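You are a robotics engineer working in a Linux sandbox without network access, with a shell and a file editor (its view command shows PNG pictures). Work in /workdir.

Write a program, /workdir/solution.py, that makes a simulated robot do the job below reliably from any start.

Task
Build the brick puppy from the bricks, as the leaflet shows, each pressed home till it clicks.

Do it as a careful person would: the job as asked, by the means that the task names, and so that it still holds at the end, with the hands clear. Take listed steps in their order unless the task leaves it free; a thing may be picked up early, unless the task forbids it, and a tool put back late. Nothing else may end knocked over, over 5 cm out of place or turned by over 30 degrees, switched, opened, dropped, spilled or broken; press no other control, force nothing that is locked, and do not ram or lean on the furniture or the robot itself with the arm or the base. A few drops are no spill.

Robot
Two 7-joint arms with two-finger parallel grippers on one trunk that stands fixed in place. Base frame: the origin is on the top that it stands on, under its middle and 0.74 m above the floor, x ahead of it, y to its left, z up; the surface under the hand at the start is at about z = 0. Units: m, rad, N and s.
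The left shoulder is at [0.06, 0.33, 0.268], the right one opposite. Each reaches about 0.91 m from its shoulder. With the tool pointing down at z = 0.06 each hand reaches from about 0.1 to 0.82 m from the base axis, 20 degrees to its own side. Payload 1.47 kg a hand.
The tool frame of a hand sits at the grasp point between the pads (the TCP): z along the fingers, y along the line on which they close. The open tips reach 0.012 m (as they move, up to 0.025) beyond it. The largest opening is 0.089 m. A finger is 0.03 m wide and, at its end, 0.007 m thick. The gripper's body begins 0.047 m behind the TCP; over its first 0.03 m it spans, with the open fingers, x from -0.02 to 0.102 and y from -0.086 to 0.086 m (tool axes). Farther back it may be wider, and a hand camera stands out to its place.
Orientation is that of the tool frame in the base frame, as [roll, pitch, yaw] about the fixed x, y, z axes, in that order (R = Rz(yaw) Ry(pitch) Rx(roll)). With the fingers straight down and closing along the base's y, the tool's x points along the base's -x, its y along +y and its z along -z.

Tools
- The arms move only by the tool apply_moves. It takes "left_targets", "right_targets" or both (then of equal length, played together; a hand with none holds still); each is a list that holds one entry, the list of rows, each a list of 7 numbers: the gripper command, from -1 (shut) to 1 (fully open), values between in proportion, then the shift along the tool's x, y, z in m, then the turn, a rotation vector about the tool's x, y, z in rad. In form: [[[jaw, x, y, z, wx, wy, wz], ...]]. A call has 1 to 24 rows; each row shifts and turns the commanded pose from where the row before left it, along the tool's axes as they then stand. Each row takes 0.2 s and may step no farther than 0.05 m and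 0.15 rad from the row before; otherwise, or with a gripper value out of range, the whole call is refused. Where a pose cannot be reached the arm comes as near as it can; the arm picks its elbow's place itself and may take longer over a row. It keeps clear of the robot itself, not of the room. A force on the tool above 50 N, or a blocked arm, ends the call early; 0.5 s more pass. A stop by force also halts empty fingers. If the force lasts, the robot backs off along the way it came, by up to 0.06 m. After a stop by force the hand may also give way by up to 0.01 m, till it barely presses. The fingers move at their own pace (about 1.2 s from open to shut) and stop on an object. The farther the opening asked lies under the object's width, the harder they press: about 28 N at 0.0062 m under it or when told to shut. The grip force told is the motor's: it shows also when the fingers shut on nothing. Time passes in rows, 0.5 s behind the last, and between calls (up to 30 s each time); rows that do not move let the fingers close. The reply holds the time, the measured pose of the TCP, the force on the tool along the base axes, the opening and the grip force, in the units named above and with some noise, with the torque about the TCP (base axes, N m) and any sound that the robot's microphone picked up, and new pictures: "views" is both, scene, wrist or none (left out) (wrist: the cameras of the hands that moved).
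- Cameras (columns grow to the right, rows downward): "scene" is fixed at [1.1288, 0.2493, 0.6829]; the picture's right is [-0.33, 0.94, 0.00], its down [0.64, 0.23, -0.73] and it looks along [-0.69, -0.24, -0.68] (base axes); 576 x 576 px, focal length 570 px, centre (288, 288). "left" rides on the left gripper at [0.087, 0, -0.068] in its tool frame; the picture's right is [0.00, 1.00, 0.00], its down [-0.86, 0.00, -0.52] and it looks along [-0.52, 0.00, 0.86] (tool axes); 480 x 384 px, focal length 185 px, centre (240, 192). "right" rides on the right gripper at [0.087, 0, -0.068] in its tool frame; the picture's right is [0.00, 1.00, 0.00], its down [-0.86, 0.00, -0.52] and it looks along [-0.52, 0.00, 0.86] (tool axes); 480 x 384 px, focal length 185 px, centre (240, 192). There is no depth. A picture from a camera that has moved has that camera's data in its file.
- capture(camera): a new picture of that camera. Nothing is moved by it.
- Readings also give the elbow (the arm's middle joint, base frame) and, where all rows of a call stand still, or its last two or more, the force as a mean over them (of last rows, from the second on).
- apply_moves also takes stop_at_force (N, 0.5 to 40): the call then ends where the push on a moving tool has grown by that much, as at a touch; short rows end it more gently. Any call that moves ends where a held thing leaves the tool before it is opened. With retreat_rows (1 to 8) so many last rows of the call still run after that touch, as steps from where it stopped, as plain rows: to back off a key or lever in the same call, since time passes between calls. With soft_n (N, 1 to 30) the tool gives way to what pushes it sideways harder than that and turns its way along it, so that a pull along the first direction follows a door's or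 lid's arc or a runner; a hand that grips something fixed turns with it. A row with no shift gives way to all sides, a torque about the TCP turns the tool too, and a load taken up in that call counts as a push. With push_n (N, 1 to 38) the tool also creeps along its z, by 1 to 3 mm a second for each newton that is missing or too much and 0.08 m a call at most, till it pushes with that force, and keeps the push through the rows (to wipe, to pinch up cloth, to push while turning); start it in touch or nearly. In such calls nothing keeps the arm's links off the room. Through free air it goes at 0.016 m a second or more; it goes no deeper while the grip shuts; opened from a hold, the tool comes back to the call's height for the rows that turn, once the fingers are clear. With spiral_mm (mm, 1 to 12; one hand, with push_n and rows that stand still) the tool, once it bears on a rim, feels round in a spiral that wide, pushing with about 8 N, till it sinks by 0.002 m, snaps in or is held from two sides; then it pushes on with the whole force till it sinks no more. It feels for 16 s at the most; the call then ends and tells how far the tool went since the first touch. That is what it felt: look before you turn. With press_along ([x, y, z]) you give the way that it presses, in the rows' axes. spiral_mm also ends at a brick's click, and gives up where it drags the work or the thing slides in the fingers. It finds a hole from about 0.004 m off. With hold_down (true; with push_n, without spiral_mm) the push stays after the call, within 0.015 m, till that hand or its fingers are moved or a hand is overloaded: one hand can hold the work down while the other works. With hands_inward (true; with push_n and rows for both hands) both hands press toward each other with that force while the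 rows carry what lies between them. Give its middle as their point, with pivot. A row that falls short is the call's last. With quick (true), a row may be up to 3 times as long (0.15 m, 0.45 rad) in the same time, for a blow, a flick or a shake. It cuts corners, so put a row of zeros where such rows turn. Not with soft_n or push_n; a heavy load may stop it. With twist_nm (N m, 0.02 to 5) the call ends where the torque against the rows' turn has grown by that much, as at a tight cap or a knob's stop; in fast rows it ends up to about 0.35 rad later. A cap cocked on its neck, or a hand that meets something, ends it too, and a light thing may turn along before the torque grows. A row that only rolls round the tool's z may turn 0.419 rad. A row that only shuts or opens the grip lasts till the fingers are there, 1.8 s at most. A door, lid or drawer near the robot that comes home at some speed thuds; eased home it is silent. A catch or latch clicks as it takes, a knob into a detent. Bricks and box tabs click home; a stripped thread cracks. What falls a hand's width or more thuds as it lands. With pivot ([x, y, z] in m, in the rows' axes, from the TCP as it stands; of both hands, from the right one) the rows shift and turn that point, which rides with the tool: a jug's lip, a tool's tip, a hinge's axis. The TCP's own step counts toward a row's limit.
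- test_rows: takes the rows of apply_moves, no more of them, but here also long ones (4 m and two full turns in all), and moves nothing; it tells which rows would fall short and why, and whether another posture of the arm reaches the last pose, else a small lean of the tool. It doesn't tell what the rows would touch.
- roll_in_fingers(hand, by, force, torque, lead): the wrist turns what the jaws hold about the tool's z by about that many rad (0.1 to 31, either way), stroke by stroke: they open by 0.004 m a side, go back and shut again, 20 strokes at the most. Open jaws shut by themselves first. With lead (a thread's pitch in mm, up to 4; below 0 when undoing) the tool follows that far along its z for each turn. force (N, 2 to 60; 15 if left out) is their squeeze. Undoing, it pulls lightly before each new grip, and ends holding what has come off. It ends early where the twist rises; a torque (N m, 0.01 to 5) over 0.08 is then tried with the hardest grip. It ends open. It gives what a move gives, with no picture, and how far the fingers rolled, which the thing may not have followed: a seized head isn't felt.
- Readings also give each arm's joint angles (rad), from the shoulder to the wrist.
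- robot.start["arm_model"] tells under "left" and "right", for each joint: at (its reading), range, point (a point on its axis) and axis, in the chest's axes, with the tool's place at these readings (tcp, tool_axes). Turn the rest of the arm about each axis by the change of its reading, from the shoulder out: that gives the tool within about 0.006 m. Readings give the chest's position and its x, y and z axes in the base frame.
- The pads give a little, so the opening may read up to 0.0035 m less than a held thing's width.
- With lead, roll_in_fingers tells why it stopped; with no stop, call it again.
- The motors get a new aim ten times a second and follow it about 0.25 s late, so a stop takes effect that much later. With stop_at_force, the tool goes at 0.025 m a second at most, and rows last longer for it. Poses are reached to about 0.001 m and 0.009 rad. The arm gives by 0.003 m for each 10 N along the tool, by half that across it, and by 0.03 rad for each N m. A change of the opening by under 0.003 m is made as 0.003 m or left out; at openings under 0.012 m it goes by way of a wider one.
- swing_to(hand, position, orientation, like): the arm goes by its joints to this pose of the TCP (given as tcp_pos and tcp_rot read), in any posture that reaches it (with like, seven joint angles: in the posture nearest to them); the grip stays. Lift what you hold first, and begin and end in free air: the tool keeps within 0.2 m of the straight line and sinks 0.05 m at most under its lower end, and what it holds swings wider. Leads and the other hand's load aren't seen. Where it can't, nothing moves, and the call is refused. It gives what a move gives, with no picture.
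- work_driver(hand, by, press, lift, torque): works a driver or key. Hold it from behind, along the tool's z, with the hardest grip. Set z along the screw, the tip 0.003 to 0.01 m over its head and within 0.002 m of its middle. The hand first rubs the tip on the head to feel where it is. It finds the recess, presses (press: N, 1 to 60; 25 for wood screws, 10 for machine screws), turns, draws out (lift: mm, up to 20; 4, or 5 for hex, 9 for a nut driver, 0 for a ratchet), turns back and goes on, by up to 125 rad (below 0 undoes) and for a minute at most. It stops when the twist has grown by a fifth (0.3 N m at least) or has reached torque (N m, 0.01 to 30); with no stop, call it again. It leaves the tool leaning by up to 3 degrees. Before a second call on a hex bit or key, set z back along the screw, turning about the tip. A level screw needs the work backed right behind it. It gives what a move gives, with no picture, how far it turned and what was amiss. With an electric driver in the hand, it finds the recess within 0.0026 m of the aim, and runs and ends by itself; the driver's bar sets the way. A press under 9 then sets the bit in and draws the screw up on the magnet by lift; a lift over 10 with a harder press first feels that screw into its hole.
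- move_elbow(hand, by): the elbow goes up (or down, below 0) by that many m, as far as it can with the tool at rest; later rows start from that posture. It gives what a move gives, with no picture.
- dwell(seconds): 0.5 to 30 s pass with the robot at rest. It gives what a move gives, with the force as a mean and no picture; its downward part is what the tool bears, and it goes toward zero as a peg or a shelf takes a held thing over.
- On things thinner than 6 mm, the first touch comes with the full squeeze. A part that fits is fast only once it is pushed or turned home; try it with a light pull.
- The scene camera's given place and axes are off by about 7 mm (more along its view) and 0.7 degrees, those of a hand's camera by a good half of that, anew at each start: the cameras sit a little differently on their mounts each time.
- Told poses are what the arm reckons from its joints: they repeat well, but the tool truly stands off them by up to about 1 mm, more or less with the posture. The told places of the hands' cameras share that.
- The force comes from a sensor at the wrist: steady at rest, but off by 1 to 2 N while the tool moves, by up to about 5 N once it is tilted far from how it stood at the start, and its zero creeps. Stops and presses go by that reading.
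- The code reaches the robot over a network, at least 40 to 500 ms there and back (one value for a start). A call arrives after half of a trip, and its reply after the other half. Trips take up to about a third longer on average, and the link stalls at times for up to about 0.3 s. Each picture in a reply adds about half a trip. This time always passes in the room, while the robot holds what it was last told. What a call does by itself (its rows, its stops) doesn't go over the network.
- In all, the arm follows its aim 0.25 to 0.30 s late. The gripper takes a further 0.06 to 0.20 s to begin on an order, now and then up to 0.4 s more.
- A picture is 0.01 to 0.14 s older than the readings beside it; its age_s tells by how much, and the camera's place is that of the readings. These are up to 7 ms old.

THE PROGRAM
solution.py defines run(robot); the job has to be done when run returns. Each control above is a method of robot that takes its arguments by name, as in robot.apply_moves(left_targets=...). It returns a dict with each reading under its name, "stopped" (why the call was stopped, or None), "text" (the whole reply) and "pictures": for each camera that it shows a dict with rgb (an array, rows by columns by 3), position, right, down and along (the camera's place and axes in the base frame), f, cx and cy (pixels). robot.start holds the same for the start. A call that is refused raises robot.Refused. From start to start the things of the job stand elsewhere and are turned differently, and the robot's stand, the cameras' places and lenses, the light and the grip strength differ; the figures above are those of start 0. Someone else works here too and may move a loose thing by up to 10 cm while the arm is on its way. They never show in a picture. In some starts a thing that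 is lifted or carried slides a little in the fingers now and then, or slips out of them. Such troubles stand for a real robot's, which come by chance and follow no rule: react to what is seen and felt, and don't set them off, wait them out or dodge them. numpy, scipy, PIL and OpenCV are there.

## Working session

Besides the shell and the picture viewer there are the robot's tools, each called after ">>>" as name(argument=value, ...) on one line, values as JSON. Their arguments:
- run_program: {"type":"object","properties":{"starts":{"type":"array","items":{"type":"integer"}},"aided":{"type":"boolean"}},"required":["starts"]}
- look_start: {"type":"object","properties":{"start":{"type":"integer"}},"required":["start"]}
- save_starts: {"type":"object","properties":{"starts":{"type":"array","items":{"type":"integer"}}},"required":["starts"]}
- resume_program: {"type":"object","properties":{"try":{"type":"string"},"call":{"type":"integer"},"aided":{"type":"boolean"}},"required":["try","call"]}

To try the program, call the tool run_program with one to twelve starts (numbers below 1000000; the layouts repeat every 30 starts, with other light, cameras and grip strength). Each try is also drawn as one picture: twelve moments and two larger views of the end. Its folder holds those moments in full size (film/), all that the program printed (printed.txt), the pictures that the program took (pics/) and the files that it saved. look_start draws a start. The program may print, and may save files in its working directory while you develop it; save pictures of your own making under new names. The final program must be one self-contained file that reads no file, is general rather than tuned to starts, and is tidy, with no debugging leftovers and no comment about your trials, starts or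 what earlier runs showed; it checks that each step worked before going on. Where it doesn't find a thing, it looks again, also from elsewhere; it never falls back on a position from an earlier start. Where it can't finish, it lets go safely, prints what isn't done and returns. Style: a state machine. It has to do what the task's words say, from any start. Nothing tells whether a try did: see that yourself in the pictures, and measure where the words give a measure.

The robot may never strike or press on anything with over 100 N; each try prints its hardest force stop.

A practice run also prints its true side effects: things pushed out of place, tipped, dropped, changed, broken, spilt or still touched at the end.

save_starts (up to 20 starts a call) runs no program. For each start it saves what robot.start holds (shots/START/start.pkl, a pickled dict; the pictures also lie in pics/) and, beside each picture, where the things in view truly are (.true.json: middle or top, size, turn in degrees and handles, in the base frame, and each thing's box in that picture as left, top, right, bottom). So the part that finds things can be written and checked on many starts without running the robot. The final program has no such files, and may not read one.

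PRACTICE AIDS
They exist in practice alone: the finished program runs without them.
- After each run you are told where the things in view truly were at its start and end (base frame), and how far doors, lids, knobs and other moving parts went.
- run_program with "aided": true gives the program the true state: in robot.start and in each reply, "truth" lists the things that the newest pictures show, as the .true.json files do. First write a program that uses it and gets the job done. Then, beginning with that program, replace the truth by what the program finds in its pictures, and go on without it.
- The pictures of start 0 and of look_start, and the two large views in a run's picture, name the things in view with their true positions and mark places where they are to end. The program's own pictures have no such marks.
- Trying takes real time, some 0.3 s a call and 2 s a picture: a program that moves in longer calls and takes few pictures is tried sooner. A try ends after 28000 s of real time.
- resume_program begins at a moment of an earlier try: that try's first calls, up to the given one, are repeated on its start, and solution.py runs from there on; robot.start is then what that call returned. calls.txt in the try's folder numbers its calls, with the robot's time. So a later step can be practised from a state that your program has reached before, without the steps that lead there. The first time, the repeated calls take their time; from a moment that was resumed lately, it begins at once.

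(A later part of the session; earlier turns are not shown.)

```bash
cd /workdir && cat src/d_fit.py
```

```text
# ----------------------------------------------------------------------------------------------
# Fitting the parts' edges to pictures
# ----------------------------------------------------------------------------------------------

EDGE_SPACING = 0.002
STUD_POINTS = 16
EDGE_SPREAD = 1.8           # px; wide, since the errors of neighbouring points go together
FINE_REACHES = (3, 3, 2, 2, 1.5, 1.5)
OUTLINE_REACHES = (24, 16, 10, 6, 4)
OUTER, INNER, RIM = range(3)


@cache
def part_edges(part):
    """Points on the part's edges, with their directions and the two faces that meet there."""
    points, tangents, faces = [], [], []
    for i, j in combinations(range(len(part.faces)), 2):
        ends = part.corners[sorted(set(part.faces[i]) & set(part.faces[j]))]
        if len(ends) == 2:
            count = round(norm(ends[1] - ends[0]) / EDGE_SPACING)
            points.append(np.linspace(*ends, count + 1)[1:-1])
            tangents += [(ends[1] - ends[0]) / count] * (count - 1)
            faces += [(i, j)] * (count - 1)
    return np.vstack(points), np.array(tangents), np.array(faces)


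@cache
def stud_rims(part):
    """Points along the rims of the part's studs, with their directions."""
    axes = rot(2, np.arange(STUD_POINTS) * 2 * np.pi / STUD_POINTS) * RIM_RADIUS
    points = part.studs[:, None] + axes[:, :, 0] + STUD_HEIGHT * Z
    return points.reshape(-1, 3), np.tile(axes[:, :, 1] * 2 * np.pi / STUD_POINTS, (len(part.studs), 1))


def facing_edges(part, frame, eye):
    """The edge points that the part turns to the eye, with their directions and kinds."""
    eye = apply(inverse(frame), eye)
    points, tangents, faces = part_edges(part)
    facing = (part.normals @ eye > part.offsets)[faces].sum(1)
    rays = (eye - points) / norm(eye - points)[:, None]
    to_studs = part.studs + 0.001 * Z - points[:, None]
    ahead = np.sum(to_studs * rays[:, None], axis=-1).clip(0)
    seen = (facing > 0) & (norm(to_studs - ahead[..., None] * rays[:, None]) > STUD_RADIUS).all(1)
    rims, turns = stud_rims(part)
    open_rims = np.full(len(rims), eye[2] > part.full_height + 0.2 * norm(eye))
    return (apply(frame, np.vstack([points[seen], rims[open_rims]])),
            np.vstack([tangents[seen], turns[open_rims]]) @ frame[:3, :3].T,
            np.r_[np.where(facing[seen] == 1, OUTER, INNER), np.full(open_rims.sum(), RIM)])


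def hides(part, frame, eye, points, margin):
    """Which of the points the part, grown by the margin, hides from the eye."""
    eye, points = apply(inverse(frame), eye), apply(inverse(frame), points)
    return entry(eye, points - eye, part.normals, part.offsets + margin) < 1


class Edges:
    """The edge points that a view shows of some bodies (part, pose), in a frame that they share.

    frame: where that frame is thought to be; clear: the pixels that may be used;
    hiders: other bodies, with their poses in the base frame.
    """

    def __init__(self, view, frame, bodies, clear, hiders=()):
        self.view, self.image, eye = view, view.smooth, apply(inverse(frame), view.eye)
        found = [facing_edges(part, place, eye) for part, place in bodies]
        self.body = np.repeat(np.arange(len(bodies)), [len(points) for points, _, _ in found])
        self.points, self.tangents, self.kind = map(np.concatenate, zip(*found))
        self.keep(lookup(clear, self.pixels(frame)) > 0.99)
        for part, place in hiders:
            self.keep(~hides(part, inverse(frame) @ place, eye, self.points, 0.002))
        for part, place in bodies:
            self.keep(~hides(part, place, eye, self.points, -0.0003))

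    def keep(self, which):
        self.points, self.tangents = self.points[which], self.tangents[which]
        self.kind, self.body = self.kind[which], self.body[which]

    def outline(self, mask):
        """The first body's outer edges alone, to be matched with the border of a mask."""
        other = copy(self)
        other.image = cv2.GaussianBlur(np.float32(mask), (0, 0), 1.2)[..., None].repeat(3, -1)
        other.keep((self.body == 0) & (self.kind == OUTER))
        return other

    def pixels(self, frame):
        return self.view.project(apply(frame, self.points))

    def _responses(self, frame, reach):
        """How clear an edge, or a bright rim, lies across each point, at steps of half a pixel."""
        pixels = self.pixels(frame)
        along = self.view.project(apply(frame, self.points + self.tangents)) - pixels
        lengths = norm(along).clip(1e-6)
        normals = along[:, ::-1] * [1, -1] / lengths[:, None]
        offsets = np.arange(-reach - 2, reach + 2.1, 0.5)
        colours = lookup(self.image, pixels[:, None] + offsets[:, None] * normals[:, None], np.nan)
        light = colours.mean(-1)
        steps = norm((colours[:, 4:-2] - colours[:, 2:-4]) @ SHADOWS_DAMPED)
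        ridges = (light[:, 3:-3] - (light[:, :-6] + light[:, 6:]) / 2).clip(0)
        response = np.where(self.kind[:, None] == RIM, ridges, steps) / faintest(light.mean(1, keepdims=True))
        return pixels, normals, lengths, np.nan_to_num(response)

    def match(self, frame, reach):
        """The nearest clear edge across each point: its pixel, its normal and how sure it is."""
        pixels, normals, _, response = self._responses(frame, reach)
        before, here, after = response[:, :-2], response[:, 1:-1], response[:, 2:]
        offsets = np.arange(-reach, reach + 0.1, 0.5)
        merit = here * (here >= np.maximum(before, after)) * np.exp(-(offsets / reach) ** 2)
        best = np.arange(len(pixels)), merit.argmax(1)
        bend = (2 * here - before - after)[best].clip(1e-6)
        offset = offsets[best[1]] + (0.25 * (after - before)[best] / bend).clip(-0.25, 0.25)
        return pixels + offset[:, None] * normals, normals, sureness(merit[best])

    def support(self, frame):
        """How well the picture bears out each point (0 to 1), and the px of edge that it stands for."""
        targets, normals, sure = self.match(frame, 2)
        miss = np.sum((targets - self.pixels(frame)) * normals, axis=1)
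        return sure * np.exp(-(miss / 0.9) ** 2), self._responses(frame, 0)[2]

    def agreement(self, frame, *kinds):
        """The mean support of the points of these kinds."""
        support, lengths = self.support(frame)
        lengths = lengths * np.isin(self.kind, kinds)
        return support @ lengths / (lengths.sum() + 1)

    def merit(self, frame):
        """The length of edge that the picture bears out, less what chance would give."""
        support, lengths = self.support(frame)
        return (support - np.array([0.4, 0.15, 0.2])[self.kind]) @ lengths


def fit_edges(sightings, place, spreads, reaches=FINE_REACHES, start=0.0):
    """Finds the numbers for which the edges of the sightings lie best on those of their pictures.

    place(numbers) gives a pose for each sighting; the numbers keep near zero, by their spreads.
    """
    spreads = np.asarray(spreads, float)
    numbers = np.zeros(len(spreads)) + start
    for reach in reaches:
        matches = [edges.match(frame, reach) for edges, frame in zip(sightings, place(numbers))]
        targets, normals, sure = map(np.concatenate, zip(*matches))

        def misses(numbers):
            pixels = [edges.pixels(frame) for edges, frame in zip(sightings, place(numbers))]
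            return np.sum((np.vstack(pixels) - targets) * normals, axis=1)

        miss = misses(numbers)
        slopes = np.array([misses(numbers + nudge) - miss for nudge in np.diag(0.01 * spreads)]) / 0.01
        step = np.zeros(len(spreads))
        for _ in range(4):
            weights = sure / (EDGE_SPREAD * (1 + ((miss + step @ slopes) / (0.35 * reach)) ** 2)) ** 2
            step = -np.linalg.solve(slopes * weights @ slopes.T + np.eye(len(spreads)),
                                    slopes * weights @ miss + numbers / spreads)
        numbers = numbers + step * spreads
    return numbers


# ----------------------------------------------------------------------------------------------
# Finding parts without knowing where they are
# ----------------------------------------------------------------------------------------------

# A colour is judged by log(red / green), log(green / blue) and log(red) of the warmest pixels and
# by log(red) of the darkest. Each has a mean and a spread. Glare draws the first three to GLARE.
COLOURS = {
    'white': ((0.06, 0.02, 0.33, -0.3), (0.04, 0.06, 0.2, 0.45)),
    'beige': ((0.15, 0.29, 0.33, -0.6), (0.04, 0.06, 0.2, 0.5)),
    'orange': ((0.75, 0.75, 0.3, -0.6), (0.14, 0.25, 0.2, 0.45)),
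    'red': ((1.65, 0.08, 0.05, -0.55), (0.25, 0.07, 0.22, 0.45)),
    'brown': ((0.52, 0.42, -0.7, -1.6), (0.12, 0.15, 0.27, 0.6)),
    'black': ((0.04, 0.06, -1.85, -2.4), (0.05, 0.06, 0.45, 0.45)),
}
GLARE = np.array([(0.08, -0.02, 0.2), (0.04, 0.04, 0.35)])


def silhouette(view, part, frame):
    pixels = view.project(apply(frame, part.hull))
    mask = np.zeros(view.shape, np.uint8)
    if pixels.min() > -5000:
        cv2.fillConvexPoly(mask, cv2.convexHull(np.int32(pixels * 16)), 1, shift=4)
    return mask > 0


def colour_costs(view, mask):
    """How badly each colour suits the pixels inside the mask."""
    pixels = view.smooth[~grown(~mask, 1)]
    if len(pixels) < 5:
        return dict.fromkeys(COLOURS, 0.0)
    warmth = pixels[:, 0] - pixels[:, 2]
    red, green, blue = np.log(pixels[warmth >= np.percentile(warmth, 60)].mean(0) + 0.05)
    seen = red - green, green - blue, red, np.log(np.percentile(pixels[:, 0], 8) + 0.05)
    costs = []
    for glare in np.arange(0, 1, 0.15):
        colours = np.array(list(COLOURS.values()))
        colours[..., :3] += glare * (GLARE - colours[..., :3])
        misses = (seen - colours[:, 0]) / colours[:, 1]
        costs.append(4 * np.log1p(np.sum(misses ** 2, axis=1) / 6) + 2.5 * glare)
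    return dict(zip(COLOURS, np.min(costs, axis=0)))


def share_seen(view, clear, part, frame):
    """The share of a part's edges that lie in the clear pixels of a view."""
    return lookup(clear, view.project(apply(frame, part_edges(part)[0]))).mean()


class Patch:
    """A square of a level surface, drawn from above as a view shows it.

    evidence: for each pixel, from -1 (bare surface) to 1 (covered by what is looked for).
    """

    def __init__(self, view, evidence, middle, half, cell):
        self.view, self.middle, self.cell = view, middle, cell
        steps = np.arange(-round(half / cell), round(half / cell) + 1) * cell
        pixels = view.project(middle + np.stack(np.meshgrid(steps, steps, [0]), axis=-1)[:, :, 0])
        colours = lookup(view.smooth, pixels)
        down, right = np.gradient(colours @ SHADOWS_DAMPED, axis=(0, 1))
        doubled = np.sum((right + 1j * down) ** 2, axis=-1) / (2 * faintest(colours.mean(-1))) ** 2
        doubled *= (lookup(~grown(~view.clear, 2), pixels) > 0.99) / (1 + abs(doubled))
        self.image = np.float32(np.dstack([lookup(evidence, pixels), doubled.real, doubled.imag]))

    def cast(self, offsets):
        """The cells in which points are seen; both are counted from the middle."""
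        eye = self.view.eye - self.middle
        return (eye + (offsets - eye) * eye[2] / (eye[2] - offsets[:, 2:]))[:, :2] / self.cell

    def scores(self, offsets, edge_weight):
        """Slides the outline of some points over the patch. Gives its scores, and where it is unmoved."""
        cast = self.cast(offsets)
        corner = np.floor(cast.min(0)) - 1
        if np.ptp(cast, axis=0).max() > len(self.image) - 5:
            return np.zeros((1, 1)), corner
        polygon = cv2.approxPolyDP(cv2.convexHull(np.int32((cast - corner) * 16)), 8, True)[:, 0]
        kernel = np.zeros((*np.int32(cast.max(0) - corner + 3)[::-1], 3), np.float32)
        cv2.fillConvexPoly(kernel, polygon, (1, 0, 0), shift=4)
        for a, b in zip(polygon, np.roll(polygon, 1, axis=0)):
            doubled = -edge_weight * np.exp(2j * np.arctan2(*(b - a)[::-1]))
            cv2.line(kernel, a.tolist(), b.tolist(), (0.5, doubled.real, doubled.imag), shift=4)
        return cv2.matchTemplate(self.image, kernel, cv2.TM_CCORR), corner + len(self.image) // 2

    def best_places(self, part, edge_weight, turn):
        """The scores and poses of the upright part at the yaws that suit it best."""
        tries, scale = [], self.cell * (1 - part.middle[2] / self.view.eye[2])
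        for yaw in np.arange(0, part.period - 0.01, turn):
            scores, unmoved = self.scores(part.hull @ rot(2, -yaw), edge_weight)
            _, score, _, at = cv2.minMaxLoc(scores)
            tries.append((score, flat(*self.middle[:2] + (at - unmoved) * scale, yaw)))
        scores = np.array([score for score, _ in tries])
        peaks = (scores >= np.roll(scores, 1)) & (scores >= np.roll(scores, -1)) & (scores > 0)
        return [tries[i] for i in np.argsort(-scores) if peaks[i]][:4]


@dataclass(eq=False)
class Fit:
    """A part fitted to a picture, or to several."""
    part: Part
    pose: np.ndarray
    merit: float
    outer: float            # the support of its outline
    mask: np.ndarray = None


def has_colour(view, fit):
    costs = colour_costs(view, fit.mask)
    return costs[fit.part.colour] < min(costs.values()) + 5


def area_merit(view, evidence, mask, frame):
    """The evidence inside a part's outline, in the units of the merit of edges."""
    return evidence[mask].sum() * norm(frame[:3, 3] - view.eye) / view.f / 0.01


def fit_upright(view, part, frame, evidence, clear):
    """Fits a part that stands on the table near this pose."""
    edges = Edges(view, frame, [(part, np.eye(4))], clear)
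    frame = frame @ flat(*fit_edges([edges], lambda x: [frame @ flat(*x)], (0.004, 0.004, 0.15), (3, 2, 2, 1.5)))
    mask = silhouette(view, part, frame)
    return Fit(part, frame, edges.merit(frame) + area_merit(view, evidence, mask, frame),
               edges.agreement(frame, OUTER), mask)


def fit_blob(view, evidence, clear, blob, parts):
    """For each of these parts that may explain the blob, its best fit."""
    ground = view.on_level(np.argwhere(blob)[:, ::-1], 0.008)
    middle = ground.mean(0) - 0.008 * Z
    patch = Patch(view, np.where(grown(blob, 4), evidence, evidence.clip(max=0)), middle,
                  min(norm(ground - middle).max(), 0.08) + 0.055, 0.002)
    shapes = {part.shape: part for part in parts}
    places = {shape: patch.best_places(part, 2.5, np.radians(10)) for shape, part in shapes.items()}
    top = max((score for found in places.values() for score, _ in found), default=0)
    fits = {shape: [fit_upright(view, shapes[shape], frame, evidence, clear)
                    for score, frame in found if score > 0.7 * top] for shape, found in places.items()}
    return [replace(max(fits[part.shape], key=lambda fit: fit.merit), part=part)
            for part in parts if fits[part.shape]]


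# ----------------------------------------------------------------------------------------------
# Finding a part that lies anyhow
# ----------------------------------------------------------------------------------------------

UPRIGHT_SPREADS = np.array([0.003, 0.003, 0.0003, 0.003, 0.003, 0.1])
ANYHOW_SPREADS = np.array([0.005, 0.005, 0.005, 0.2, 0.2, 0.2])
INSPECTED = 0.11            # how far from its middle a place is inspected


def likeness(view, colour):
    """For each pixel, from 0 to 1, how well it suits a thing of this colour, lit or shaded."""
    red, green, blue = np.moveaxis(np.log(view.smooth + 0.05), -1, 0)
    (redder, greener, bright, _), spreads = COLOURS[colour]
    paint = np.exp(bright - np.cumsum([0, redder, greener])) - 0.05
    misses = []
    for light, glare in product((0.3, 0.55, 1.0), (0, 0.1)):
        r, g, b = np.log(light * paint * TABLE_COLOUR ** (0.3 - 0.3 * light) + glare + 0.05)
        misses.append(((red - green - r + g) / (spreads[0] + 0.06)) ** 2 + ((red - r) / 0.4) ** 2
                      + ((green - blue - g + b) / (spreads[1] + 0.04)) ** 2)
    return np.interp(np.min(misses, axis=0), (2, 5), (1, 0))


def lattice(halves, step):
    """Points at even steps in a box round the origin."""
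    steps = [np.arange(-round(half / step), round(half / step) + 1) * step for half in halves]
    return np.stack(np.meshgrid(*steps, indexing='ij'), axis=-1)


def all_turns(part):
    """Rotations that cover, about 0.3 rad apart, all the ways in which the part can be turned."""
    count = np.arange(150)[:, None]
    bearing, tilt = 2.4 * count, np.arccos(1 - 2 * count / count.max())
    spins = np.arange(0, part.period - 0.01, QUARTER / 5)
    return (rot(2, bearing) @ rot(1, tilt) @ rot(2, spins - bearing)).reshape(-1, 3, 3)


class Inspection:
    """Views of a place from several sides, and the known bodies (part, pose) in them."""

    def __init__(self, views, clears, colour):
        self.views, self.clears, self.bodies = views, clears, []
        self.evidences = [clear * np.where(view.green, -1, np.minimum(view.foreign, likeness(view, colour)))
                          for view, clear in zip(views, clears)]

    def pass_over(self, part, frame):
        """What is seen of this body no longer speaks for or against the part looked for."""
        for view, evidence in zip(self.views, self.evidences):
            evidence[grown(silhouette(view, part, frame), 1)] = 0

    def explain(self, part, frame):
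        self.bodies.append((part, frame))
        if part is not BASE:
            self.pass_over(part, frame)

    def fit(self, part, frame, spreads, reaches=FINE_REACHES):
        """Fits the part to all views at once; each may be a little off."""
        middle = frame @ pose(part.middle)
        sightings = [Edges(view, middle, [(part, pose(-part.middle))], clear, self.bodies)
                     for view, clear in zip(self.views, self.clears)]

        def place(x):
            return [shifted(middle @ twist(x[:6]), np.r_[own, 0]) for own in x[6:].reshape(-1, 2)]

        numbers = fit_edges(sightings, place, np.r_[spreads, np.full(2 * len(sightings), 0.0005)], reaches)
        frame, merit, outers = middle @ twist(numbers[:6]) @ pose(-part.middle), 0.0, []
        for edges, evidence, moved in zip(sightings, self.evidences, place(numbers)):
            merit += edges.merit(moved) + area_merit(edges.view, evidence, silhouette(edges.view, part, frame), frame)
            if np.sum(edges.kind == OUTER) > 25:
                outers.append(edges.agreement(moved, OUTER))
        return Fit(part, frame, merit, np.mean(outers) * (len(outers) > 1) if outers else 0.0)

    def has_colour(self, fit):
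        costs = [colour_costs(view, clear & silhouette(view, fit.part, fit.pose))
                 for view, clear in zip(self.views, self.clears)]
        return np.median([cost[fit.part.colour] - min(cost.values()) for cost in costs]) < 3

    def _densest(self, part, near, top):
        """The point, up to that height, that the views agree most to lie inside the part."""
        points = near * [1, 1, 0] + top / 2 * Z + lattice((INSPECTED, INSPECTED, top / 2), 0.004)
        votes = np.sort([lookup(evidence, view.project(points))
                         for view, evidence in zip(self.views, self.evidences)], axis=0)
        density = gaussian_filter(votes[:-1].mean(0).clip(0), 2, mode='constant')
        return points.reshape(-1, 3)[density.argmax()] if density.max() > 0.08 else None

    def search(self, part, near, top):
        """The best fit of the part, turned anyhow, near the point and up to that height; or None."""
        middle = self._densest(part, near, top)
        if middle is None:
            return None
        patches = [Patch(view, evidence, middle, 0.085, 0.002) for view, evidence in zip(self.views, self.evidences)]
        shifts = lattice([0.016] * 3, 0.002).reshape(-1, 3)
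        casts, tries = [patch.cast(shifts) for patch in patches], []
        for turn in all_turns(part):
            offsets = (part.hull - part.middle) @ turn.T
            total = -1e3 * (middle[2] + shifts[:, 2] + offsets[:, 2].min() < -0.003)
            for patch, cast in zip(patches, casts):
                scores, unmoved = patch.scores(offsets, 2.5)
                total += lookup(scores, cast + unmoved)
            tries.append((total.max(), pose(middle + shifts[total.argmax()], turn) @ pose(-part.middle)))
        tries.sort(key=lambda pair: -pair[0])
        fits = [self.fit(part, frame, ANYHOW_SPREADS, (6, 4, 3)) for _, frame in tries[:16]]
        fits = [self.fit(part, fit.pose, ANYHOW_SPREADS) for fit in sorted(fits, key=lambda fit: -fit.merit)[:5]]
        return max(fits, key=lambda fit: fit.merit)
```

```bash
cd /workdir && cat src/e_world.py
```

```text
# ----------------------------------------------------------------------------------------------
# What is known of the parts on the table
# ----------------------------------------------------------------------------------------------

NEAR = 0.3                  # from a camera, up to which its pictures tell a part's pose well
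COLOUR_WEIGHT = 4
# Spreads of shifts and turns: of the plate from look to look, of a camera on its mount, and of a
# part (in the tool's axes) as it is gripped, as it is held, and once it has slid in the fingers.
PLATE_SPREADS = np.array([0.003, 0.003, 0.0004, 0.0025, 0.0025, 0.03])
MOUNT_SPREADS = np.array([0.005, 0.005, 0.005, 0.008, 0.008, 0.008])
GRIPPED_SPREADS = np.array([0.002, 0.002, 0.0003, 0.005, 0.005, 0.03])
HELD_SPREADS = np.array([0.001, 0.001, 0.0001, 0.002, 0.003, 0.02])
SLID_SPREADS = np.array([0.003, 0.001, 0.003, 0.002, 0.1, 0.02])


@dataclass(eq=False)
class Piece:
    """A loose part."""
    part: Part
    pose: np.ndarray
    doubt: float = np.inf                           # grows with the distance that it was seen from
    fresh: bool = False                             # whether the last scan gave its pose
    scores: dict = field(default_factory=dict)      # for each kind of part that it may be


class World:
    """The room, the base plate with what is built on it, and the loose pieces.

    The pieces stand upright on the table; a stray is one that has come to lie otherwise.
    """

    def __init__(self, arms):
        self.arms, self.room = arms, Room()
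        self.plate, self.plate_doubt, self.built, self.pieces = None, np.inf, [], []
        self.stray, self.trims = None, {}

    def look(self, arm):
        picture = arm.picture()
        balls = robot_balls(self.arms, 0.002 if arm.hand in self.trims else 0.009)
        return View(picture, arm.hand, self.trims.get(arm.hand, np.eye(4)), balls)

    def survey(self, views):
        if not self.room.read(views):
            return False
        for view in views:
            self.scan(view)
        return True

    # The plate and what is built on it

    @property
    def plate_lost(self):
        return self.plate_doubt == np.inf

    def structure(self):
        """The bodies (part, pose) of the plate and the built parts, in the plate's frame."""
        return [(BASE, np.eye(4))] + [(step.part, step.place) for step in self.built]

    def placed_structure(self):
        return [] if self.plate_lost else [(part, self.plate @ place) for part, place in self.structure()]

    def structure_height(self):
        return max(place[2, 3] + part.full_height for part, place in self.structure())

    def obstacles(self, but=None):
        """The bodies (part, pose) other than the upright pieces."""
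        return self.placed_structure() + ([] if self.stray in (None, but) else [(self.stray.part, self.stray.pose)])

    def obstacle_boxes(self, but=None):
        return [part.box(frame) for part, frame in self.obstacles(but)]

    def away_from_neighbour(self, step):
        """The direction away from a built part that the step's part comes to lie against, or zero."""
        def length(of):
            return of.part.half[int(of.yaw != 0)] / PITCH
        sides = [np.sign(step.column - other.column) for other in self.built if other.level == step.level
                 and abs(step.column - other.column) < length(step) + length(other) + 0.5]
        return sum(sides) * self.plate[:3, 0]

    def _doubt(self, view, frame):
        return norm(frame[:3, 3] - view.eye) + NEAR * (view.camera not in self.trims)

    def _table_top(self, view):
        """The pixels that show the table, or what lies on it, steeply enough to be judged."""
        return (self.room.unhidden(view) & self.room.on_table(view.on_level(), 0.008)
                & (view.rays()[..., 2] < -0.35))

    def _fit_plate(self, view, clear, guess, hiders, rough):
        """Gives the plate's fitted pose and the merit of its edges, or None if it is not there."""
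        edges = Edges(view, guess, self.structure(), clear, hiders)
        spreads = PLATE_SPREADS + MOUNT_SPREADS * (view.camera not in self.trims)
        numbers = 0.0
        if rough:
            numbers = fit_edges([edges.outline(view.green)], lambda x: [guess @ twist(x)], spreads, (8, 6, 4))
        frame = guess @ twist(fit_edges([edges], lambda x: [guess @ twist(x)], spreads, start=numbers))
        covered = silhouette(view, BASE, frame)
        wrong = np.sum(clear & ~grown(~covered, 3) & (view.blueness > 0.2) & (view.smooth[..., 1] > 0.5))
        wrong += np.sum(clear & ~grown(covered, 3) & view.green)
        sharp = edges.agreement(frame, OUTER) > 0.25 and (
            edges.agreement(frame, RIM) > 0.15 or norm(frame[:3, 3] - view.eye) > NEAR)
        return (frame, edges.merit(frame)) if sharp and wrong < 0.02 * np.sum(clear & covered) else None

    def _search_plate(self, view, clear, hiders):
        """Fits the plate to whatever green the view shows."""
        ground = view.on_level(np.argwhere(clear & view.green)[:, ::-1], PLATE_HEIGHT)
        if np.sum(norm(ground - view.eye) ** 2) / view.f ** 2 < 0.002:
            return None
        patch = Patch(view, clear * (1.0 * view.green - view.table), np.median(ground, axis=0) * [1, 1, 0], 0.2, 0.003)
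        guesses = [frame for _, place in patch.best_places(BASE, 1.0, np.radians(3))[:1]
                   for frame in BASE.alike(place)]
        if guesses and not self.built:
            guesses = [min(guesses, key=lambda guess: norm(turn_between(guess, self.plate))
                           if self.plate is not None else 0)]
        fits = [self._fit_plate(view, clear, guess, hiders, True) for guess in guesses]
        return max(filter(None, fits), key=lambda fit: fit[1], default=None)

    def find_plate(self, view, hiders=()):
        """Follows the plate, or finds it anew. Gives its pose as this view has it, or None."""
        clear = self._table_top(view)
        share = 0 if self.plate is None else share_seen(view, clear, BASE, self.plate)
        fit = share > 0.2 and self._fit_plate(view, clear, self.plate, hiders, False)
        fit = fit or self._search_plate(view, clear, hiders)
        if not fit:
            if share > 0.5 and view.table[clear & silhouette(view, BASE, self.plate)].mean() > 0.3:
                self.plate_doubt = np.inf
            return None
        doubt = self._doubt(view, fit[0]) / min(1.0, 2 * share_seen(view, clear, BASE, fit[0]) + 0.01)
        if doubt < max(NEAR, self.plate_doubt) or (apart(fit[0], self.plate) > 0.05 * doubt and doubt < 1):
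            self.plate, self.plate_doubt = flat(*fit[0][:2, 3], yaw_of(fit[0])), doubt
        return fit[0]

    def calibrate(self, hand, views):
        """Finds how the camera sits on its mount, from views of the plate from several sides."""
        if len(views) < 2:
            return False
        clears = [self._table_top(view) for view in views]
        sightings = [Edges(view, self.plate, self.structure(), clear) for view, clear in zip(views, clears)]

        def place(x):
            return [view.told @ inverse(view.told @ twist(x[:6])) @ self.plate @ flat(*x[6:9] + own)
                    for view, own in zip(views, x[9:].reshape(-1, 3))]

        spreads = np.r_[MOUNT_SPREADS, 0.01, 0.01, 0.05, np.tile((0.0004, 0.0004, 0.002), len(views))]
        outlines = [edges.outline(edges.view.green) for edges in sightings]
        numbers = fit_edges(sightings, place, spreads, start=fit_edges(outlines, place, spreads, OUTLINE_REACHES))
        if min(edges.agreement(frame, RIM) for edges, frame in zip(sightings, place(numbers))) < 0.15:
            self.find_plate(views[-1])
            return False
        self.trims[hand] = twist(numbers[:6])
        self.plate, self.plate_doubt = self.plate @ flat(*numbers[6:9]), NEAR
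        return True

    # Loose pieces

    def scan(self, view):
        """Notes what the view shows of the plate and the loose pieces."""
        self.find_plate(view)
        clear = self._table_top(view)
        for part, frame in self.obstacles():
            clear &= ~grown(silhouette(view, part, frame), 2)
        evidence = view.foreign * (clear & ~grown(view.green, 1))
        pixel_areas = (norm(view.on_level() - view.eye) / view.f) ** 2
        wanted = list(dict.fromkeys(step.part for step in LEAFLET_STEPS[len(self.built):]))
        blobs = patches(cv2.morphologyEx(np.uint8(evidence > 0), cv2.MORPH_OPEN, np.ones((2, 2))), 15)
        seen = []
        for piece in self.pieces:
            piece.fresh = False
        while blobs and wanted:
            blob = blobs.pop(0)
            if pixel_areas[blob].sum() < 0.0003:
                continue
            fits = sorted(fit_blob(view, evidence, clear, blob, wanted), key=lambda fit: -fit.merit)
            while fits and not (fits[0].outer > 0.25 and np.sum(fits[0].mask & blob) > 10):
                fits.pop(0)
            if fits and fits[0].merit > 0:
                seen.append(self._note(view, clear, fits, seen))
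                evidence = evidence * ~grown(fits[0].mask, 1)
                blobs = patches(blob & ~grown(fits[0].mask, 2), 15) + blobs
        self.pieces = [piece for piece in self.pieces if piece in seen
                       or self._doubt(view, piece.pose) > max(1.2 * piece.doubt, 1.3 * NEAR)
                       or share_seen(view, clear, piece.part, piece.pose) < 0.8]

    def _note(self, view, clear, fits, seen):
        """Adds these fits of one blob, the best first, to what is known of its piece."""
        best = fits[0]
        middle = pose(apply(best.pose, best.part.middle))
        share = share_seen(view, clear, best.part, best.pose)
        doubt = self._doubt(view, middle) / max(share, 0.01) ** 2
        piece = min((piece for piece in self.pieces if piece not in seen),
                    key=lambda piece: apart(piece.pose, middle), default=None)
        if piece is None or apart(piece.pose, middle) > 0.028:
            if share < 0.6:
                return None
            piece = Piece(best.part, best.pose)
            self.pieces.append(piece)
        colours = colour_costs(view, best.mask & clear)
        by_part = {fit.part: fit for fit in reversed(fits)}
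        scores = {part: fit.merit - COLOUR_WEIGHT * colours[part.colour] for part, fit in by_part.items()}
        most = max(scores.values())
        for part in PARTS:
            score = max(scores.get(part, -np.inf) - most, -40) * min(1.0, NEAR / doubt) ** 2
            piece.scores[part] = 0.8 * piece.scores.get(part, 0.0) + score
        if doubt < max(NEAR, piece.doubt) or (share > 0.8 and apart(piece.pose, best.pose) > 0.04 * doubt):
            piece.part = max(by_part, key=piece.scores.get)
            piece.pose, piece.doubt, piece.fresh = by_part[piece.part].pose, doubt, True
        return piece

    def inspect(self, views, part, near):
        """Scans views of a place from several sides, and looks in them for this part lying anyhow."""
        if self.stray and norm((self.stray.pose[:3, 3] - near)[:2]) < INSPECTED:
            self.stray = None
        for view in views:
            self.scan(view)
        inspection = Inspection(views, [self._table_top(view) for view in views], part.colour)
        for body in self.placed_structure():
            inspection.explain(*body)
        for piece in self.pieces:
            fit = inspection.fit(piece.part, piece.pose, UPRIGHT_SPREADS)
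            if piece.part is not part and fit.outer > 0.5:
                inspection.explain(piece.part, fit.pose)
        for _ in range(3):
            fit = inspection.search(part, near, self.structure_height() + 0.05)
            if fit is None:
                break
            inspection.pass_over(part, fit.pose)
            if fit.outer > 0.4 and inspection.has_colour(fit) and self._note_found(part, fit.pose):
                for view in views:
                    self.scan(view)
                break

    def _note_found(self, part, frame):
        """Puts a piece in place of whatever was thought to lie there. Tells if it is a stray."""
        middle = frame @ pose(part.middle)
        self.pieces = [piece for piece in self.pieces if apart(piece.pose, middle) > 0.022]
        piece = Piece(part, frame, NEAR, scores={kind: -20.0 * (kind is not part) for kind in PARTS})
        if tilt_of(frame) > 0.08 or frame[2, 3] > 0.003:
            self.stray = piece
        else:
            self.pieces.append(replace(piece, pose=flat(*frame[:2, 3], yaw_of(frame))))
        return self.stray is piece

    def forget(self, piece):
        self.pieces = [other for other in self.pieces if other is not piece]
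        if self.stray is piece:
            self.stray = None

    def likely_places(self, part, near):
        """Places to look at for a part, each with a height to look from; then all again, with None."""
        alike = sorted((piece for piece in self.pieces if piece.scores.get(part, -99) > -40),
                       key=lambda piece: -piece.scores[part])
        grid = GROUND[::44, ::44].reshape(-1, 3)
        grid = grid[self.room.on_table(grid, 0.02) & (leaflet_gap(grid, self.room.leaflet) > 0)]
        grid = grid[np.argsort(norm(grid - near))]
        sights = [(near, 0.16)] + [(piece.pose[:3, 3], 0.11) for piece in alike] + [(place, 0.18) for place in grid]
        return sights + [(place, None) for place, _ in sights if part is not BASE]

    # The part in the fingers

    def _fit_in_hand(self, view, part, frame, spreads, starts=((0,) * 6,)):
        """Fits the part from each start. Gives the best fit, and its shift and turn in the tool's axes."""
        middle = pose(apply(frame, part.middle), view.tool[:3, :3])
        clear = np.arange(view.shape[0])[:, None] < np.full(view.shape, GRIPPER_ROW)
        hiders = [body for body in self.placed_structure() if body[1][2, 3] + body[0].height > frame[2, 3] + 0.005]
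        edges = Edges(view, middle, [(part, inverse(middle) @ frame)], clear, hiders)
        numbers = max((fit_edges([edges], lambda x: [middle @ twist(x)], spreads, start=start) for start in starts),
                      key=lambda x: edges.merit(middle @ twist(x)) - np.sum((x / spreads) ** 2) / 2)
        moved = middle @ twist(numbers)
        frame = moved @ inverse(middle) @ frame
        mask = silhouette(view, part, frame)
        for body in hiders:
            mask &= ~silhouette(view, *body)
        return Fit(part, frame, edges.merit(moved), edges.agreement(moved, OUTER), mask), numbers

    def gripped(self, view, piece, frame):
        """The pose in the tool frame of a piece that is gripped but still lies there, or None."""
        starts = np.outer(np.arange(-0.006, 0.007, 0.003), np.eye(6)[0])
        fit = self._fit_in_hand(view, piece.part, frame, GRIPPED_SPREADS, starts)[0]
        if fit.outer < 0.3 or not has_colour(view, fit):
            piece.scores[piece.part] -= 15
            return None
        return inverse(view.tool) @ fit.pose

    def held(self, view, part, grip):
        """The pose of a part that was gripped so, or None if it has slid in the fingers since."""
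        fit, numbers = self._fit_in_hand(view, part, view.tool @ grip, HELD_SPREADS)
        starts = [(x, 0, z, 0, pitch, 0) for x, z in ((0, 0), (0, 0.004), (0, 0.008), (-0.003, 0), (-0.006, 0))
                  for pitch in (0, 0.2, -0.2)]
        slid = self._fit_in_hand(view, part, view.tool @ grip, SLID_SPREADS, starts)[0]
        jump = norm(view.project(apply(slid.pose, part.corners)) - view.project(apply(fit.pose, part.corners)))
        if fit.outer < 0.2 or abs(numbers[0]) > 0.0015 or (jump.max() > 3 and slid.merit > 1.15 * fit.merit + 10):
            return None
        return fit.pose

    def confirm(self, view, step):
        """Counts the step as built if the view shows its part in its place."""
        plate = self.find_plate(view, [(step.part, self.plate @ step.place)])
        if plate is None:
            return False
        fit, numbers = self._fit_in_hand(view, step.part, plate @ step.place, HELD_SPREADS)
        if fit.outer < 0.25 or fit.merit < 10 or norm(numbers[:2]) > 0.001 or not has_colour(view, fit):
            return False
        self.built.append(step)
        return True
```

```bash
cd /workdir && cat src/g_job.py
```

```text
# ----------------------------------------------------------------------------------------------
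# The job
# ----------------------------------------------------------------------------------------------

SURVEY_HEIGHT = 0.36
ALIGN_HEIGHT = 0.009        # of a part over its home, before it is lowered onto the studs
NEIGHBOUR_GAP = 0.003       # kept from a part beside its place on the way down
HELD_FORCE = 18             # for pressing a part in the fingers
TOP_FORCES = (28, 36)       # for pressing it with the finger tips
SHUT_TIPS = 0.004           # the opening for that
OPEN_JAWS = 2 * PITCH + JAW_MARGIN
FINE = np.array([0.0004, 0.0004, 0.0015])
SEAT_TRIALS = 0.001 * np.array([(0, 0, 0), (0, 0, 0), (1, 0, 0), (-1, 0, 0), (0, 1, 0), (0, -1, 0)])
SETBACKS_ALLOWED = 16       # for each part
ROUNDS_ALLOWED = 90


class State(Enum):
    SURVEY = auto()         # look all round from high up
    CHOOSE = auto()         # choose a piece, an arm and a grip for the next step
    SEARCH = auto()         # look elsewhere for what is missing
    INSPECT = auto()        # look from all sides where a piece may lie anyhow
    CALIBRATE = auto()      # find how the hand's camera sits on its mount
    DRAG_PLATE = auto()     # draw the base plate to where the arms can build on it
    APPROACH = auto()       # go over the piece and look at it closely
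    GRASP = auto()
    SET_DOWN = auto()       # put the piece on the table for a better grip
    CARRY = auto()
    ALIGN = auto()          # bring the part just over its studs
    PRESS = auto()          # press it home in the fingers
    PRESS_TOP = auto()      # let go, and press it home with the finger tips
    RETAKE = auto()         # take it off the studs again
    CHECK = auto()          # let go and look at the result
    RECOVER = auto()        # free the hand after something went wrong
    FINISH = auto()
    DONE = auto()


class Job:
    """The state machine. Each state is a method of the same name that returns the next state."""

    def __init__(self, robot):
        self.robot = robot
        self.arms = [Arm(robot, hand) for hand in ('left', 'right')]
        self.world = World(self.arms)
        self.planner = Planner(self.arms, self.world)
        self.arm, self.last_seen = self.arms[0], np.zeros(3)
        self.plan = self.goal = self.sights = self.trouble = None
        self.lifted = False
        self.setbacks = self.seatings = self.rounds = self.unheard = 0

    def run(self):
        state = State.SURVEY
        while state is not State.DONE:
            state = self.enter(state)

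    def enter(self, state):
        try:
            return getattr(self, state.name.lower())()
        except (self.robot.Refused, ArithmeticError, ValueError, cv2.error) as error:
            if state is State.FINISH:
                return self.report()
            return self.setback(f'{state.name} failed ({error})', State.RECOVER if self.world.room.walls else state)

    @property
    def step(self):
        return LEAFLET_STEPS[len(self.world.built)]

    @property
    def load(self):
        return self.plan.piece.part, self.plan.grip

    @property
    def holding(self):
        return self.arm.jaw == -1 and self.arm.opening > 0.006

    def clicks_due(self):
        """How many clicks are missing, this step's counted. A joint that pops takes back its click."""
        return len(self.world.built) + 1 - self.unheard - sum(arm.clicks for arm in self.arms)

    def clicked(self):
        return self.clicks_due() <= 0

    def setback(self, trouble, then=State.RECOVER):
        self.trouble = trouble
        self.setbacks += 1
        return then if self.setbacks <= SETBACKS_ALLOWED else State.FINISH

    def let_go(self):
        self.arm.set_jaws(self.plan.width + JAW_MARGIN)
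        self.lifted = False

    def look_at(self, point, height):
        """A view of the point from whichever hand gets there best, or None."""
        reach = self.planner.viewpoint(point, height)
        if not reach:
            return None
        self.planner.shun(reach, 1)
        return self.world.look(reach.arm) if self.planner.travel(reach.arm, reach.joints) else None

    def look_round(self, point, height, arms):
        """Views of the point from up to four sides."""
        views = []
        for heading in yaw_of(self.arm.tool) + 0.4 * self.setbacks + QUARTER * np.arange(4):
            reach = self.planner.viewpoint(point, height, arms, [heading])
            if reach and self.planner.travel(reach.arm, reach.joints):
                views.append(self.world.look(reach.arm))
        return views

    def measure(self):
        """Looks at the held part and the plate. Gives the tool pose that has the part at home, or None."""
        view, part = self.world.look(self.arm), self.step.part
        held = self.world.held(view, *self.load) if self.holding else None
        plate = None if held is None else self.world.find_plate(view, [(part, held)])
        if plate is None:
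            return None
        home = min(part.alike(plate @ self.step.place), key=lambda frame: norm(turn_between(held, frame)))
        return home @ inverse(held) @ self.arm.tool

    def survey(self):
        for arm in self.arms:
            arm.raise_elbow()
            arm.set_jaws(WIDEST)
            arm.rise(SURVEY_HEIGHT + 0.02 * self.setbacks - arm.tool[2, 3])
        views = []
        for arm in self.arms:
            views.append(self.world.look(arm))
            turn = -np.sign(arm.joints[6]) * QUARTER
            for _ in range(3):
                joints = np.r_[arm.joints[:6], np.clip(wrap(arm.joints[6] + turn), -3, 3)]
                if self.planner.travel(arm, joints):
                    views.append(self.world.look(arm))
        if not self.world.survey(views):
            return self.setback('the table or the leaflet was not found',
                                State.SURVEY if self.setbacks < 2 else State.FINISH)
        return State.CHOOSE

    def choose(self):
        if len(self.world.built) == len(LEAFLET_STEPS):
            return State.FINISH
        self.rounds += 1
        if self.rounds > ROUNDS_ALLOWED:
            return self.setback(f'there was no good grip on the {self.step.part.name}', State.FINISH)
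        if self.world.plate_lost:
            return State.SEARCH
        if not self.planner.buildable():
            return State.DRAG_PLATE
        plan = self.planner.fetch(self.step)
        if not plan:
            return State.SEARCH
        self.plan, self.arm, self.sights = plan, plan.pick.arm, None
        self.last_seen = plan.piece.pose[:3, 3]
        return State.APPROACH if self.arm.hand in self.world.trims else State.CALIBRATE

    def search(self):
        wanted = BASE if self.world.plate_lost else self.step.part
        if self.sights is None:
            self.sights = self.world.likely_places(wanted, self.last_seen)
        while self.sights:
            self.last_seen, height = self.sights.pop(0)
            if height is None:
                return State.INSPECT
            view = self.look_at(self.last_seen, height)
            if view:
                self.world.scan(view)
                return State.CHOOSE
        return self.setback(f'the {wanted.name} was not found in reach', State.FINISH)

    def inspect(self):
        arms = [arm for arm in self.arms if arm.hand in self.world.trims]
        views = arms and self.look_round(self.last_seen, max(0.1, self.world.structure_height() + 0.065), arms)
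        if len(views) > 1:
            self.world.inspect(views, self.step.part, self.last_seen)
        return State.CHOOSE

    def calibrate(self):
        self.arm.set_jaws(WIDEST)
        views = self.look_round(self.world.plate[:3, 3], self.world.structure_height() + 0.09, [self.arm])
        if not self.world.calibrate(self.arm.hand, views):
            return self.setback('the base plate was not seen clearly', State.CHOOSE)
        return State.CHOOSE

    def drag_plate(self):
        touch, shift = self.planner.plate_drag()
        if touch is None:
            return self.setback('the base plate is out of reach', State.FINISH)
        arm = self.arm = touch.arm
        if arm.hand not in self.world.trims:
            return State.CALIBRATE
        arm.set_jaws(SHUT_TIPS)
        if not (self.planner.travel(arm, touch.joints) and arm.slide(touch.goal, 0.005, touch=5)
                and arm.feel_down(0.014)):
            self.planner.shun(touch)
            return self.setback('the base plate could not be drawn into reach')
        arm.shift(-0.002 * Z)
        arm.shift(shift, 0.006)
        self.world.plate = shifted(self.world.plate, shift)
        return State.RECOVER

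    def approach(self):
        arm, pick, piece = self.arm, self.plan.pick, self.plan.piece
        arm.set_jaws(self.plan.width + JAW_MARGIN)
        if not self.planner.travel(arm, pick.joints):
            self.planner.shun(pick)
            return self.setback(f'there was no way to the {self.step.part.name}')
        if piece is self.world.stray:
            return State.GRASP
        self.world.scan(self.world.look(arm))
        if piece in self.world.pieces and not piece.fresh:
            self.planner.shun(pick, 1)
        plan = None if self.world.plate_lost else self.planner.fetch(self.step)
        if (not plan or plan.pick.arm is not arm or not plan.piece.fresh
                or abs(plan.pick.joints - arm.joints).max() > 0.35 or apart(plan.pick.goal, arm.tool) > 0.02):
            return State.CHOOSE
        self.plan = plan
        return State.GRASP

    def grasp(self):
        arm, plan, part = self.arm, self.plan, self.plan.piece.part
        goal = plan.pick.goal
        self.planner.shun(plan.pick, 1)
        arm.set_jaws(plan.width + JAW_MARGIN)
        up = Z - goal[2, 1] * goal[:3, 1]
        if not (arm.slide(shifted(goal, (LOOSE_HEIGHT + 0.01) * up), 0.005, touch=6) and
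                arm.slide(shifted(goal, 0.003 * up), 0.005, touch=6)):
            return self.setback(f'something was in the way at the {part.name}')
        if part.height < BRICK_HEIGHT and plan.piece is not self.world.stray:
            if not arm.feel_down(0.014):
                return self.setback('the table was not felt')
            lift = tip_height(part) + tip_depth(plan.width, plan.lean) - tip_depth(arm.opening, plan.lean)
            goal = shifted(goal, (arm.tool[2, 3] + lift - goal[2, 3]) * Z)
        arm.settle(goal, (0.0012, 0.0012, 0.0006))
        arm.set_jaws(0)
        if not self.holding or not (plan.stopover or abs(arm.opening - plan.width) < 0.004):
            return self.setback(f'the {part.name} was not gripped squarely')
        if not plan.stopover:
            grip = self.world.gripped(self.world.look(arm), plan.piece, plan.pick.goal @ plan.grip)
            if grip is None:
                return self.setback(f'the {part.name} was not between the fingers')
            plan.grip = grip
        self.world.forget(plan.piece)
        self.planner.shunned.pop()
        self.lifted = True
        arm.rise(CARRY_HEIGHT + 0.005)
        return State.SET_DOWN if plan.stopover else State.CARRY

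    def set_down(self):
        arm, stopover, part = self.arm, self.plan.stopover, self.plan.piece.part
        if self.holding and self.planner.travel(arm, stopover.joints, self.load):
            arm.slide(shifted(stopover.goal, 0.012 * Z), 0.005, touch=4)
            touched = arm.stopped or arm.feel_down(0.022)
            if touched and self.holding and arm.tool[2, 3] < stopover.goal[2, 3] + 0.016:
                self.let_go()
                return State.RECOVER
        self.planner.shun(stopover)
        return self.setback(f'the {part.name} could not be set down')

    def carry(self):
        arm, name = self.arm, self.step.part.name
        for _ in range(4):
            put = self.holding and self.planner.put(arm, self.step, self.plan.grip)
            if not (put and self.planner.travel(arm, put.joints, self.load)):
                if put and not arm.stopped:
                    self.planner.shun(put)
                return self.setback(f'the {name} did not get to its place')
            self.goal = self.measure()
            if self.goal is None:
                return self.setback(f'the {name} slid in the fingers, or its place was not seen')
            if apart(self.goal, arm.tool) < 0.012 and norm(turn_between(arm.tool, self.goal)) < 0.2:
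                self.seatings = 0
                return State.ALIGN
        return self.setback('the base plate kept moving')

    def align(self):
        arm, name = self.arm, self.step.part.name
        aside = NEIGHBOUR_GAP * self.world.away_from_neighbour(self.step)
        if arm.tool[2, 3] > self.goal[2, 3] + 0.02:
            if not (arm.slide(shifted(self.goal, aside + (LOOSE_HEIGHT + 0.006) * Z)) and
                    arm.slide(shifted(self.goal, aside + ALIGN_HEIGHT * Z), 0.005, touch=5)):
                return self.setback(f'something was in the way of the {name}')
        for _ in range(4):
            arm.settle(shifted(self.goal, ALIGN_HEIGHT * Z), FINE)
            self.goal = self.measure()
            if self.goal is None:
                return self.setback(f'the {name} slid in the fingers, or its place was not seen')
            if apart(self.goal, arm.tool) > 0.012:
                arm.rise(CARRY_HEIGHT)
                return self.setback('the base plate was moved', State.CARRY)
            if apart(self.goal, arm.tool) < 0.0006 and norm(turn_between(arm.tool, self.goal)) < 0.025:
                break
        return State.PRESS

    def press(self):
        arm, name, home = self.arm, self.step.part.name, self.goal[2, 3]
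        arm.settle(shifted(self.goal, ALIGN_HEIGHT * Z + arm.tool[:3, :3] @ SEAT_TRIALS[self.seatings]), FINE)
        unloaded = arm.force[2]
        if not (arm.feel_down(ALIGN_HEIGHT + 0.002) and self.holding and arm.tool[2, 3] < home + 0.0062):
            return self.setback(f'the {name} did not meet the studs where it should')
        touched = arm.tool[2, 3]
        lowest = arm.press(HELD_FORCE, self.clicked)
        if self.clicked() and lowest < home + 0.0015:
            return State.CHECK
        if self.clicked() or lowest < touched - 0.0013 or lowest < home + 0.002:
            return State.PRESS_TOP
        arm.rise(home + ALIGN_HEIGHT - arm.tool[2, 3])
        if arm.force[2] < unloaded - 0.9:
            arm.feel_down(ALIGN_HEIGHT)
            return State.PRESS_TOP
        self.seatings += 1
        self.goal = self.measure()
        if self.seatings == len(SEAT_TRIALS) or self.goal is None:
            return self.setback(f'the {name} did not go onto its studs')
        return State.ALIGN

    def press_top(self):
        arm, part = self.arm, self.step.part
        self.let_go()
        top = self.goal @ self.plan.grip @ pose(part.full_height * Z)
        home = pose(top[:3, 3] + tip_reach(0) * Z, self.goal[:3, :3])
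        for force in TOP_FORCES:
            arm.slide(shifted(home, (ALIGN_HEIGHT + 0.003) * Z))
            arm.set_jaws(SHUT_TIPS)
            arm.settle(shifted(home, ALIGN_HEIGHT * Z), 0.0012)
            proud = np.inf
            if arm.feel_down(ALIGN_HEIGHT + 0.002):
                proud = arm.press(force, self.clicked) - home[2, 3]
                arm.wait()
            if proud < 0.002 and self.clicked():
                break
        arm.rise(ALIGN_HEIGHT)
        if proud < (0.002 if self.clicked() else 0.001):
            return State.CHECK
        return self.setback(f'the {part.name} did not click home', State.RETAKE)

    def retake(self):
        arm = self.arm
        arm.set_jaws(OPEN_JAWS)
        if arm.slide(shifted(self.goal, STUD_HEIGHT * Z), 0.005, touch=5):
            unloaded = arm.force[2]
            arm.set_jaws(0)
            self.lifted = self.holding
            arm.rise(ALIGN_HEIGHT)
            if self.lifted and arm.force[2] < unloaded - 0.9:
                arm.feel_down(ALIGN_HEIGHT + 0.002)
                return State.PRESS_TOP
        return State.RECOVER

    def check(self):
        arm, step, world = self.arm, self.step, self.world
        self.let_go()
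        arm.rise(CARRY_HEIGHT + 0.01)
        view = world.look(arm)
        for further in (0.06, 0.1, 0.08, None):
            due = self.clicks_due()
            if view and world.confirm(view, step):
                self.unheard += due
                self.setbacks = self.rounds = 0
                self.planner.shunned.clear()
                return State.CHOOSE
            view = further and self.look_at((world.plate @ step.place)[:3, 3], world.structure_height() + further)
        return self.setback(f'the {step.part.name} was not seen in its place')

    def recover(self):
        arm, clear = self.arm, self.world.structure_height() + LOOK_HEIGHT
        self.last_seen = arm.tool[:3, 3]
        if arm.jaw == -1 and not self.lifted:
            self.let_go()
        arm.rise(max(0.0, clear + 0.02 - arm.tool[2, 3]))
        if self.lifted and self.holding:
            self.plan.stopover = self.planner.stopover(self.plan, self.plan.lean, self.step)
            return State.SET_DOWN if self.plan.stopover else State.FINISH
        if self.lifted:
            self.let_go()
        return State.INSPECT

    def finish(self):
        if self.holding:
            self.arm.slide(shifted(self.arm.tool, (0.02 - self.arm.tool[2, 3]) * Z), touch=3)
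            self.let_go()
        for arm in self.arms:
            if arm.tool[2, 3] < 0.25:
                arm.rise(0.06)
        return self.report()

    def report(self):
        left = LEAFLET_STEPS[len(self.world.built):]
        if left:
            print(f'Not done, as {self.trouble}. Still to put on: '
                  + ', '.join(f'{step.part.name} (step {step.number})' for step in left) + '.')
        elif self.unheard > 0:
            print(f'The puppy is built, but {self.unheard} of its parts were not heard to click.')
        else:
            print('The puppy is built.')
        return State.DONE


def run(robot):
    Job(robot).run()
```

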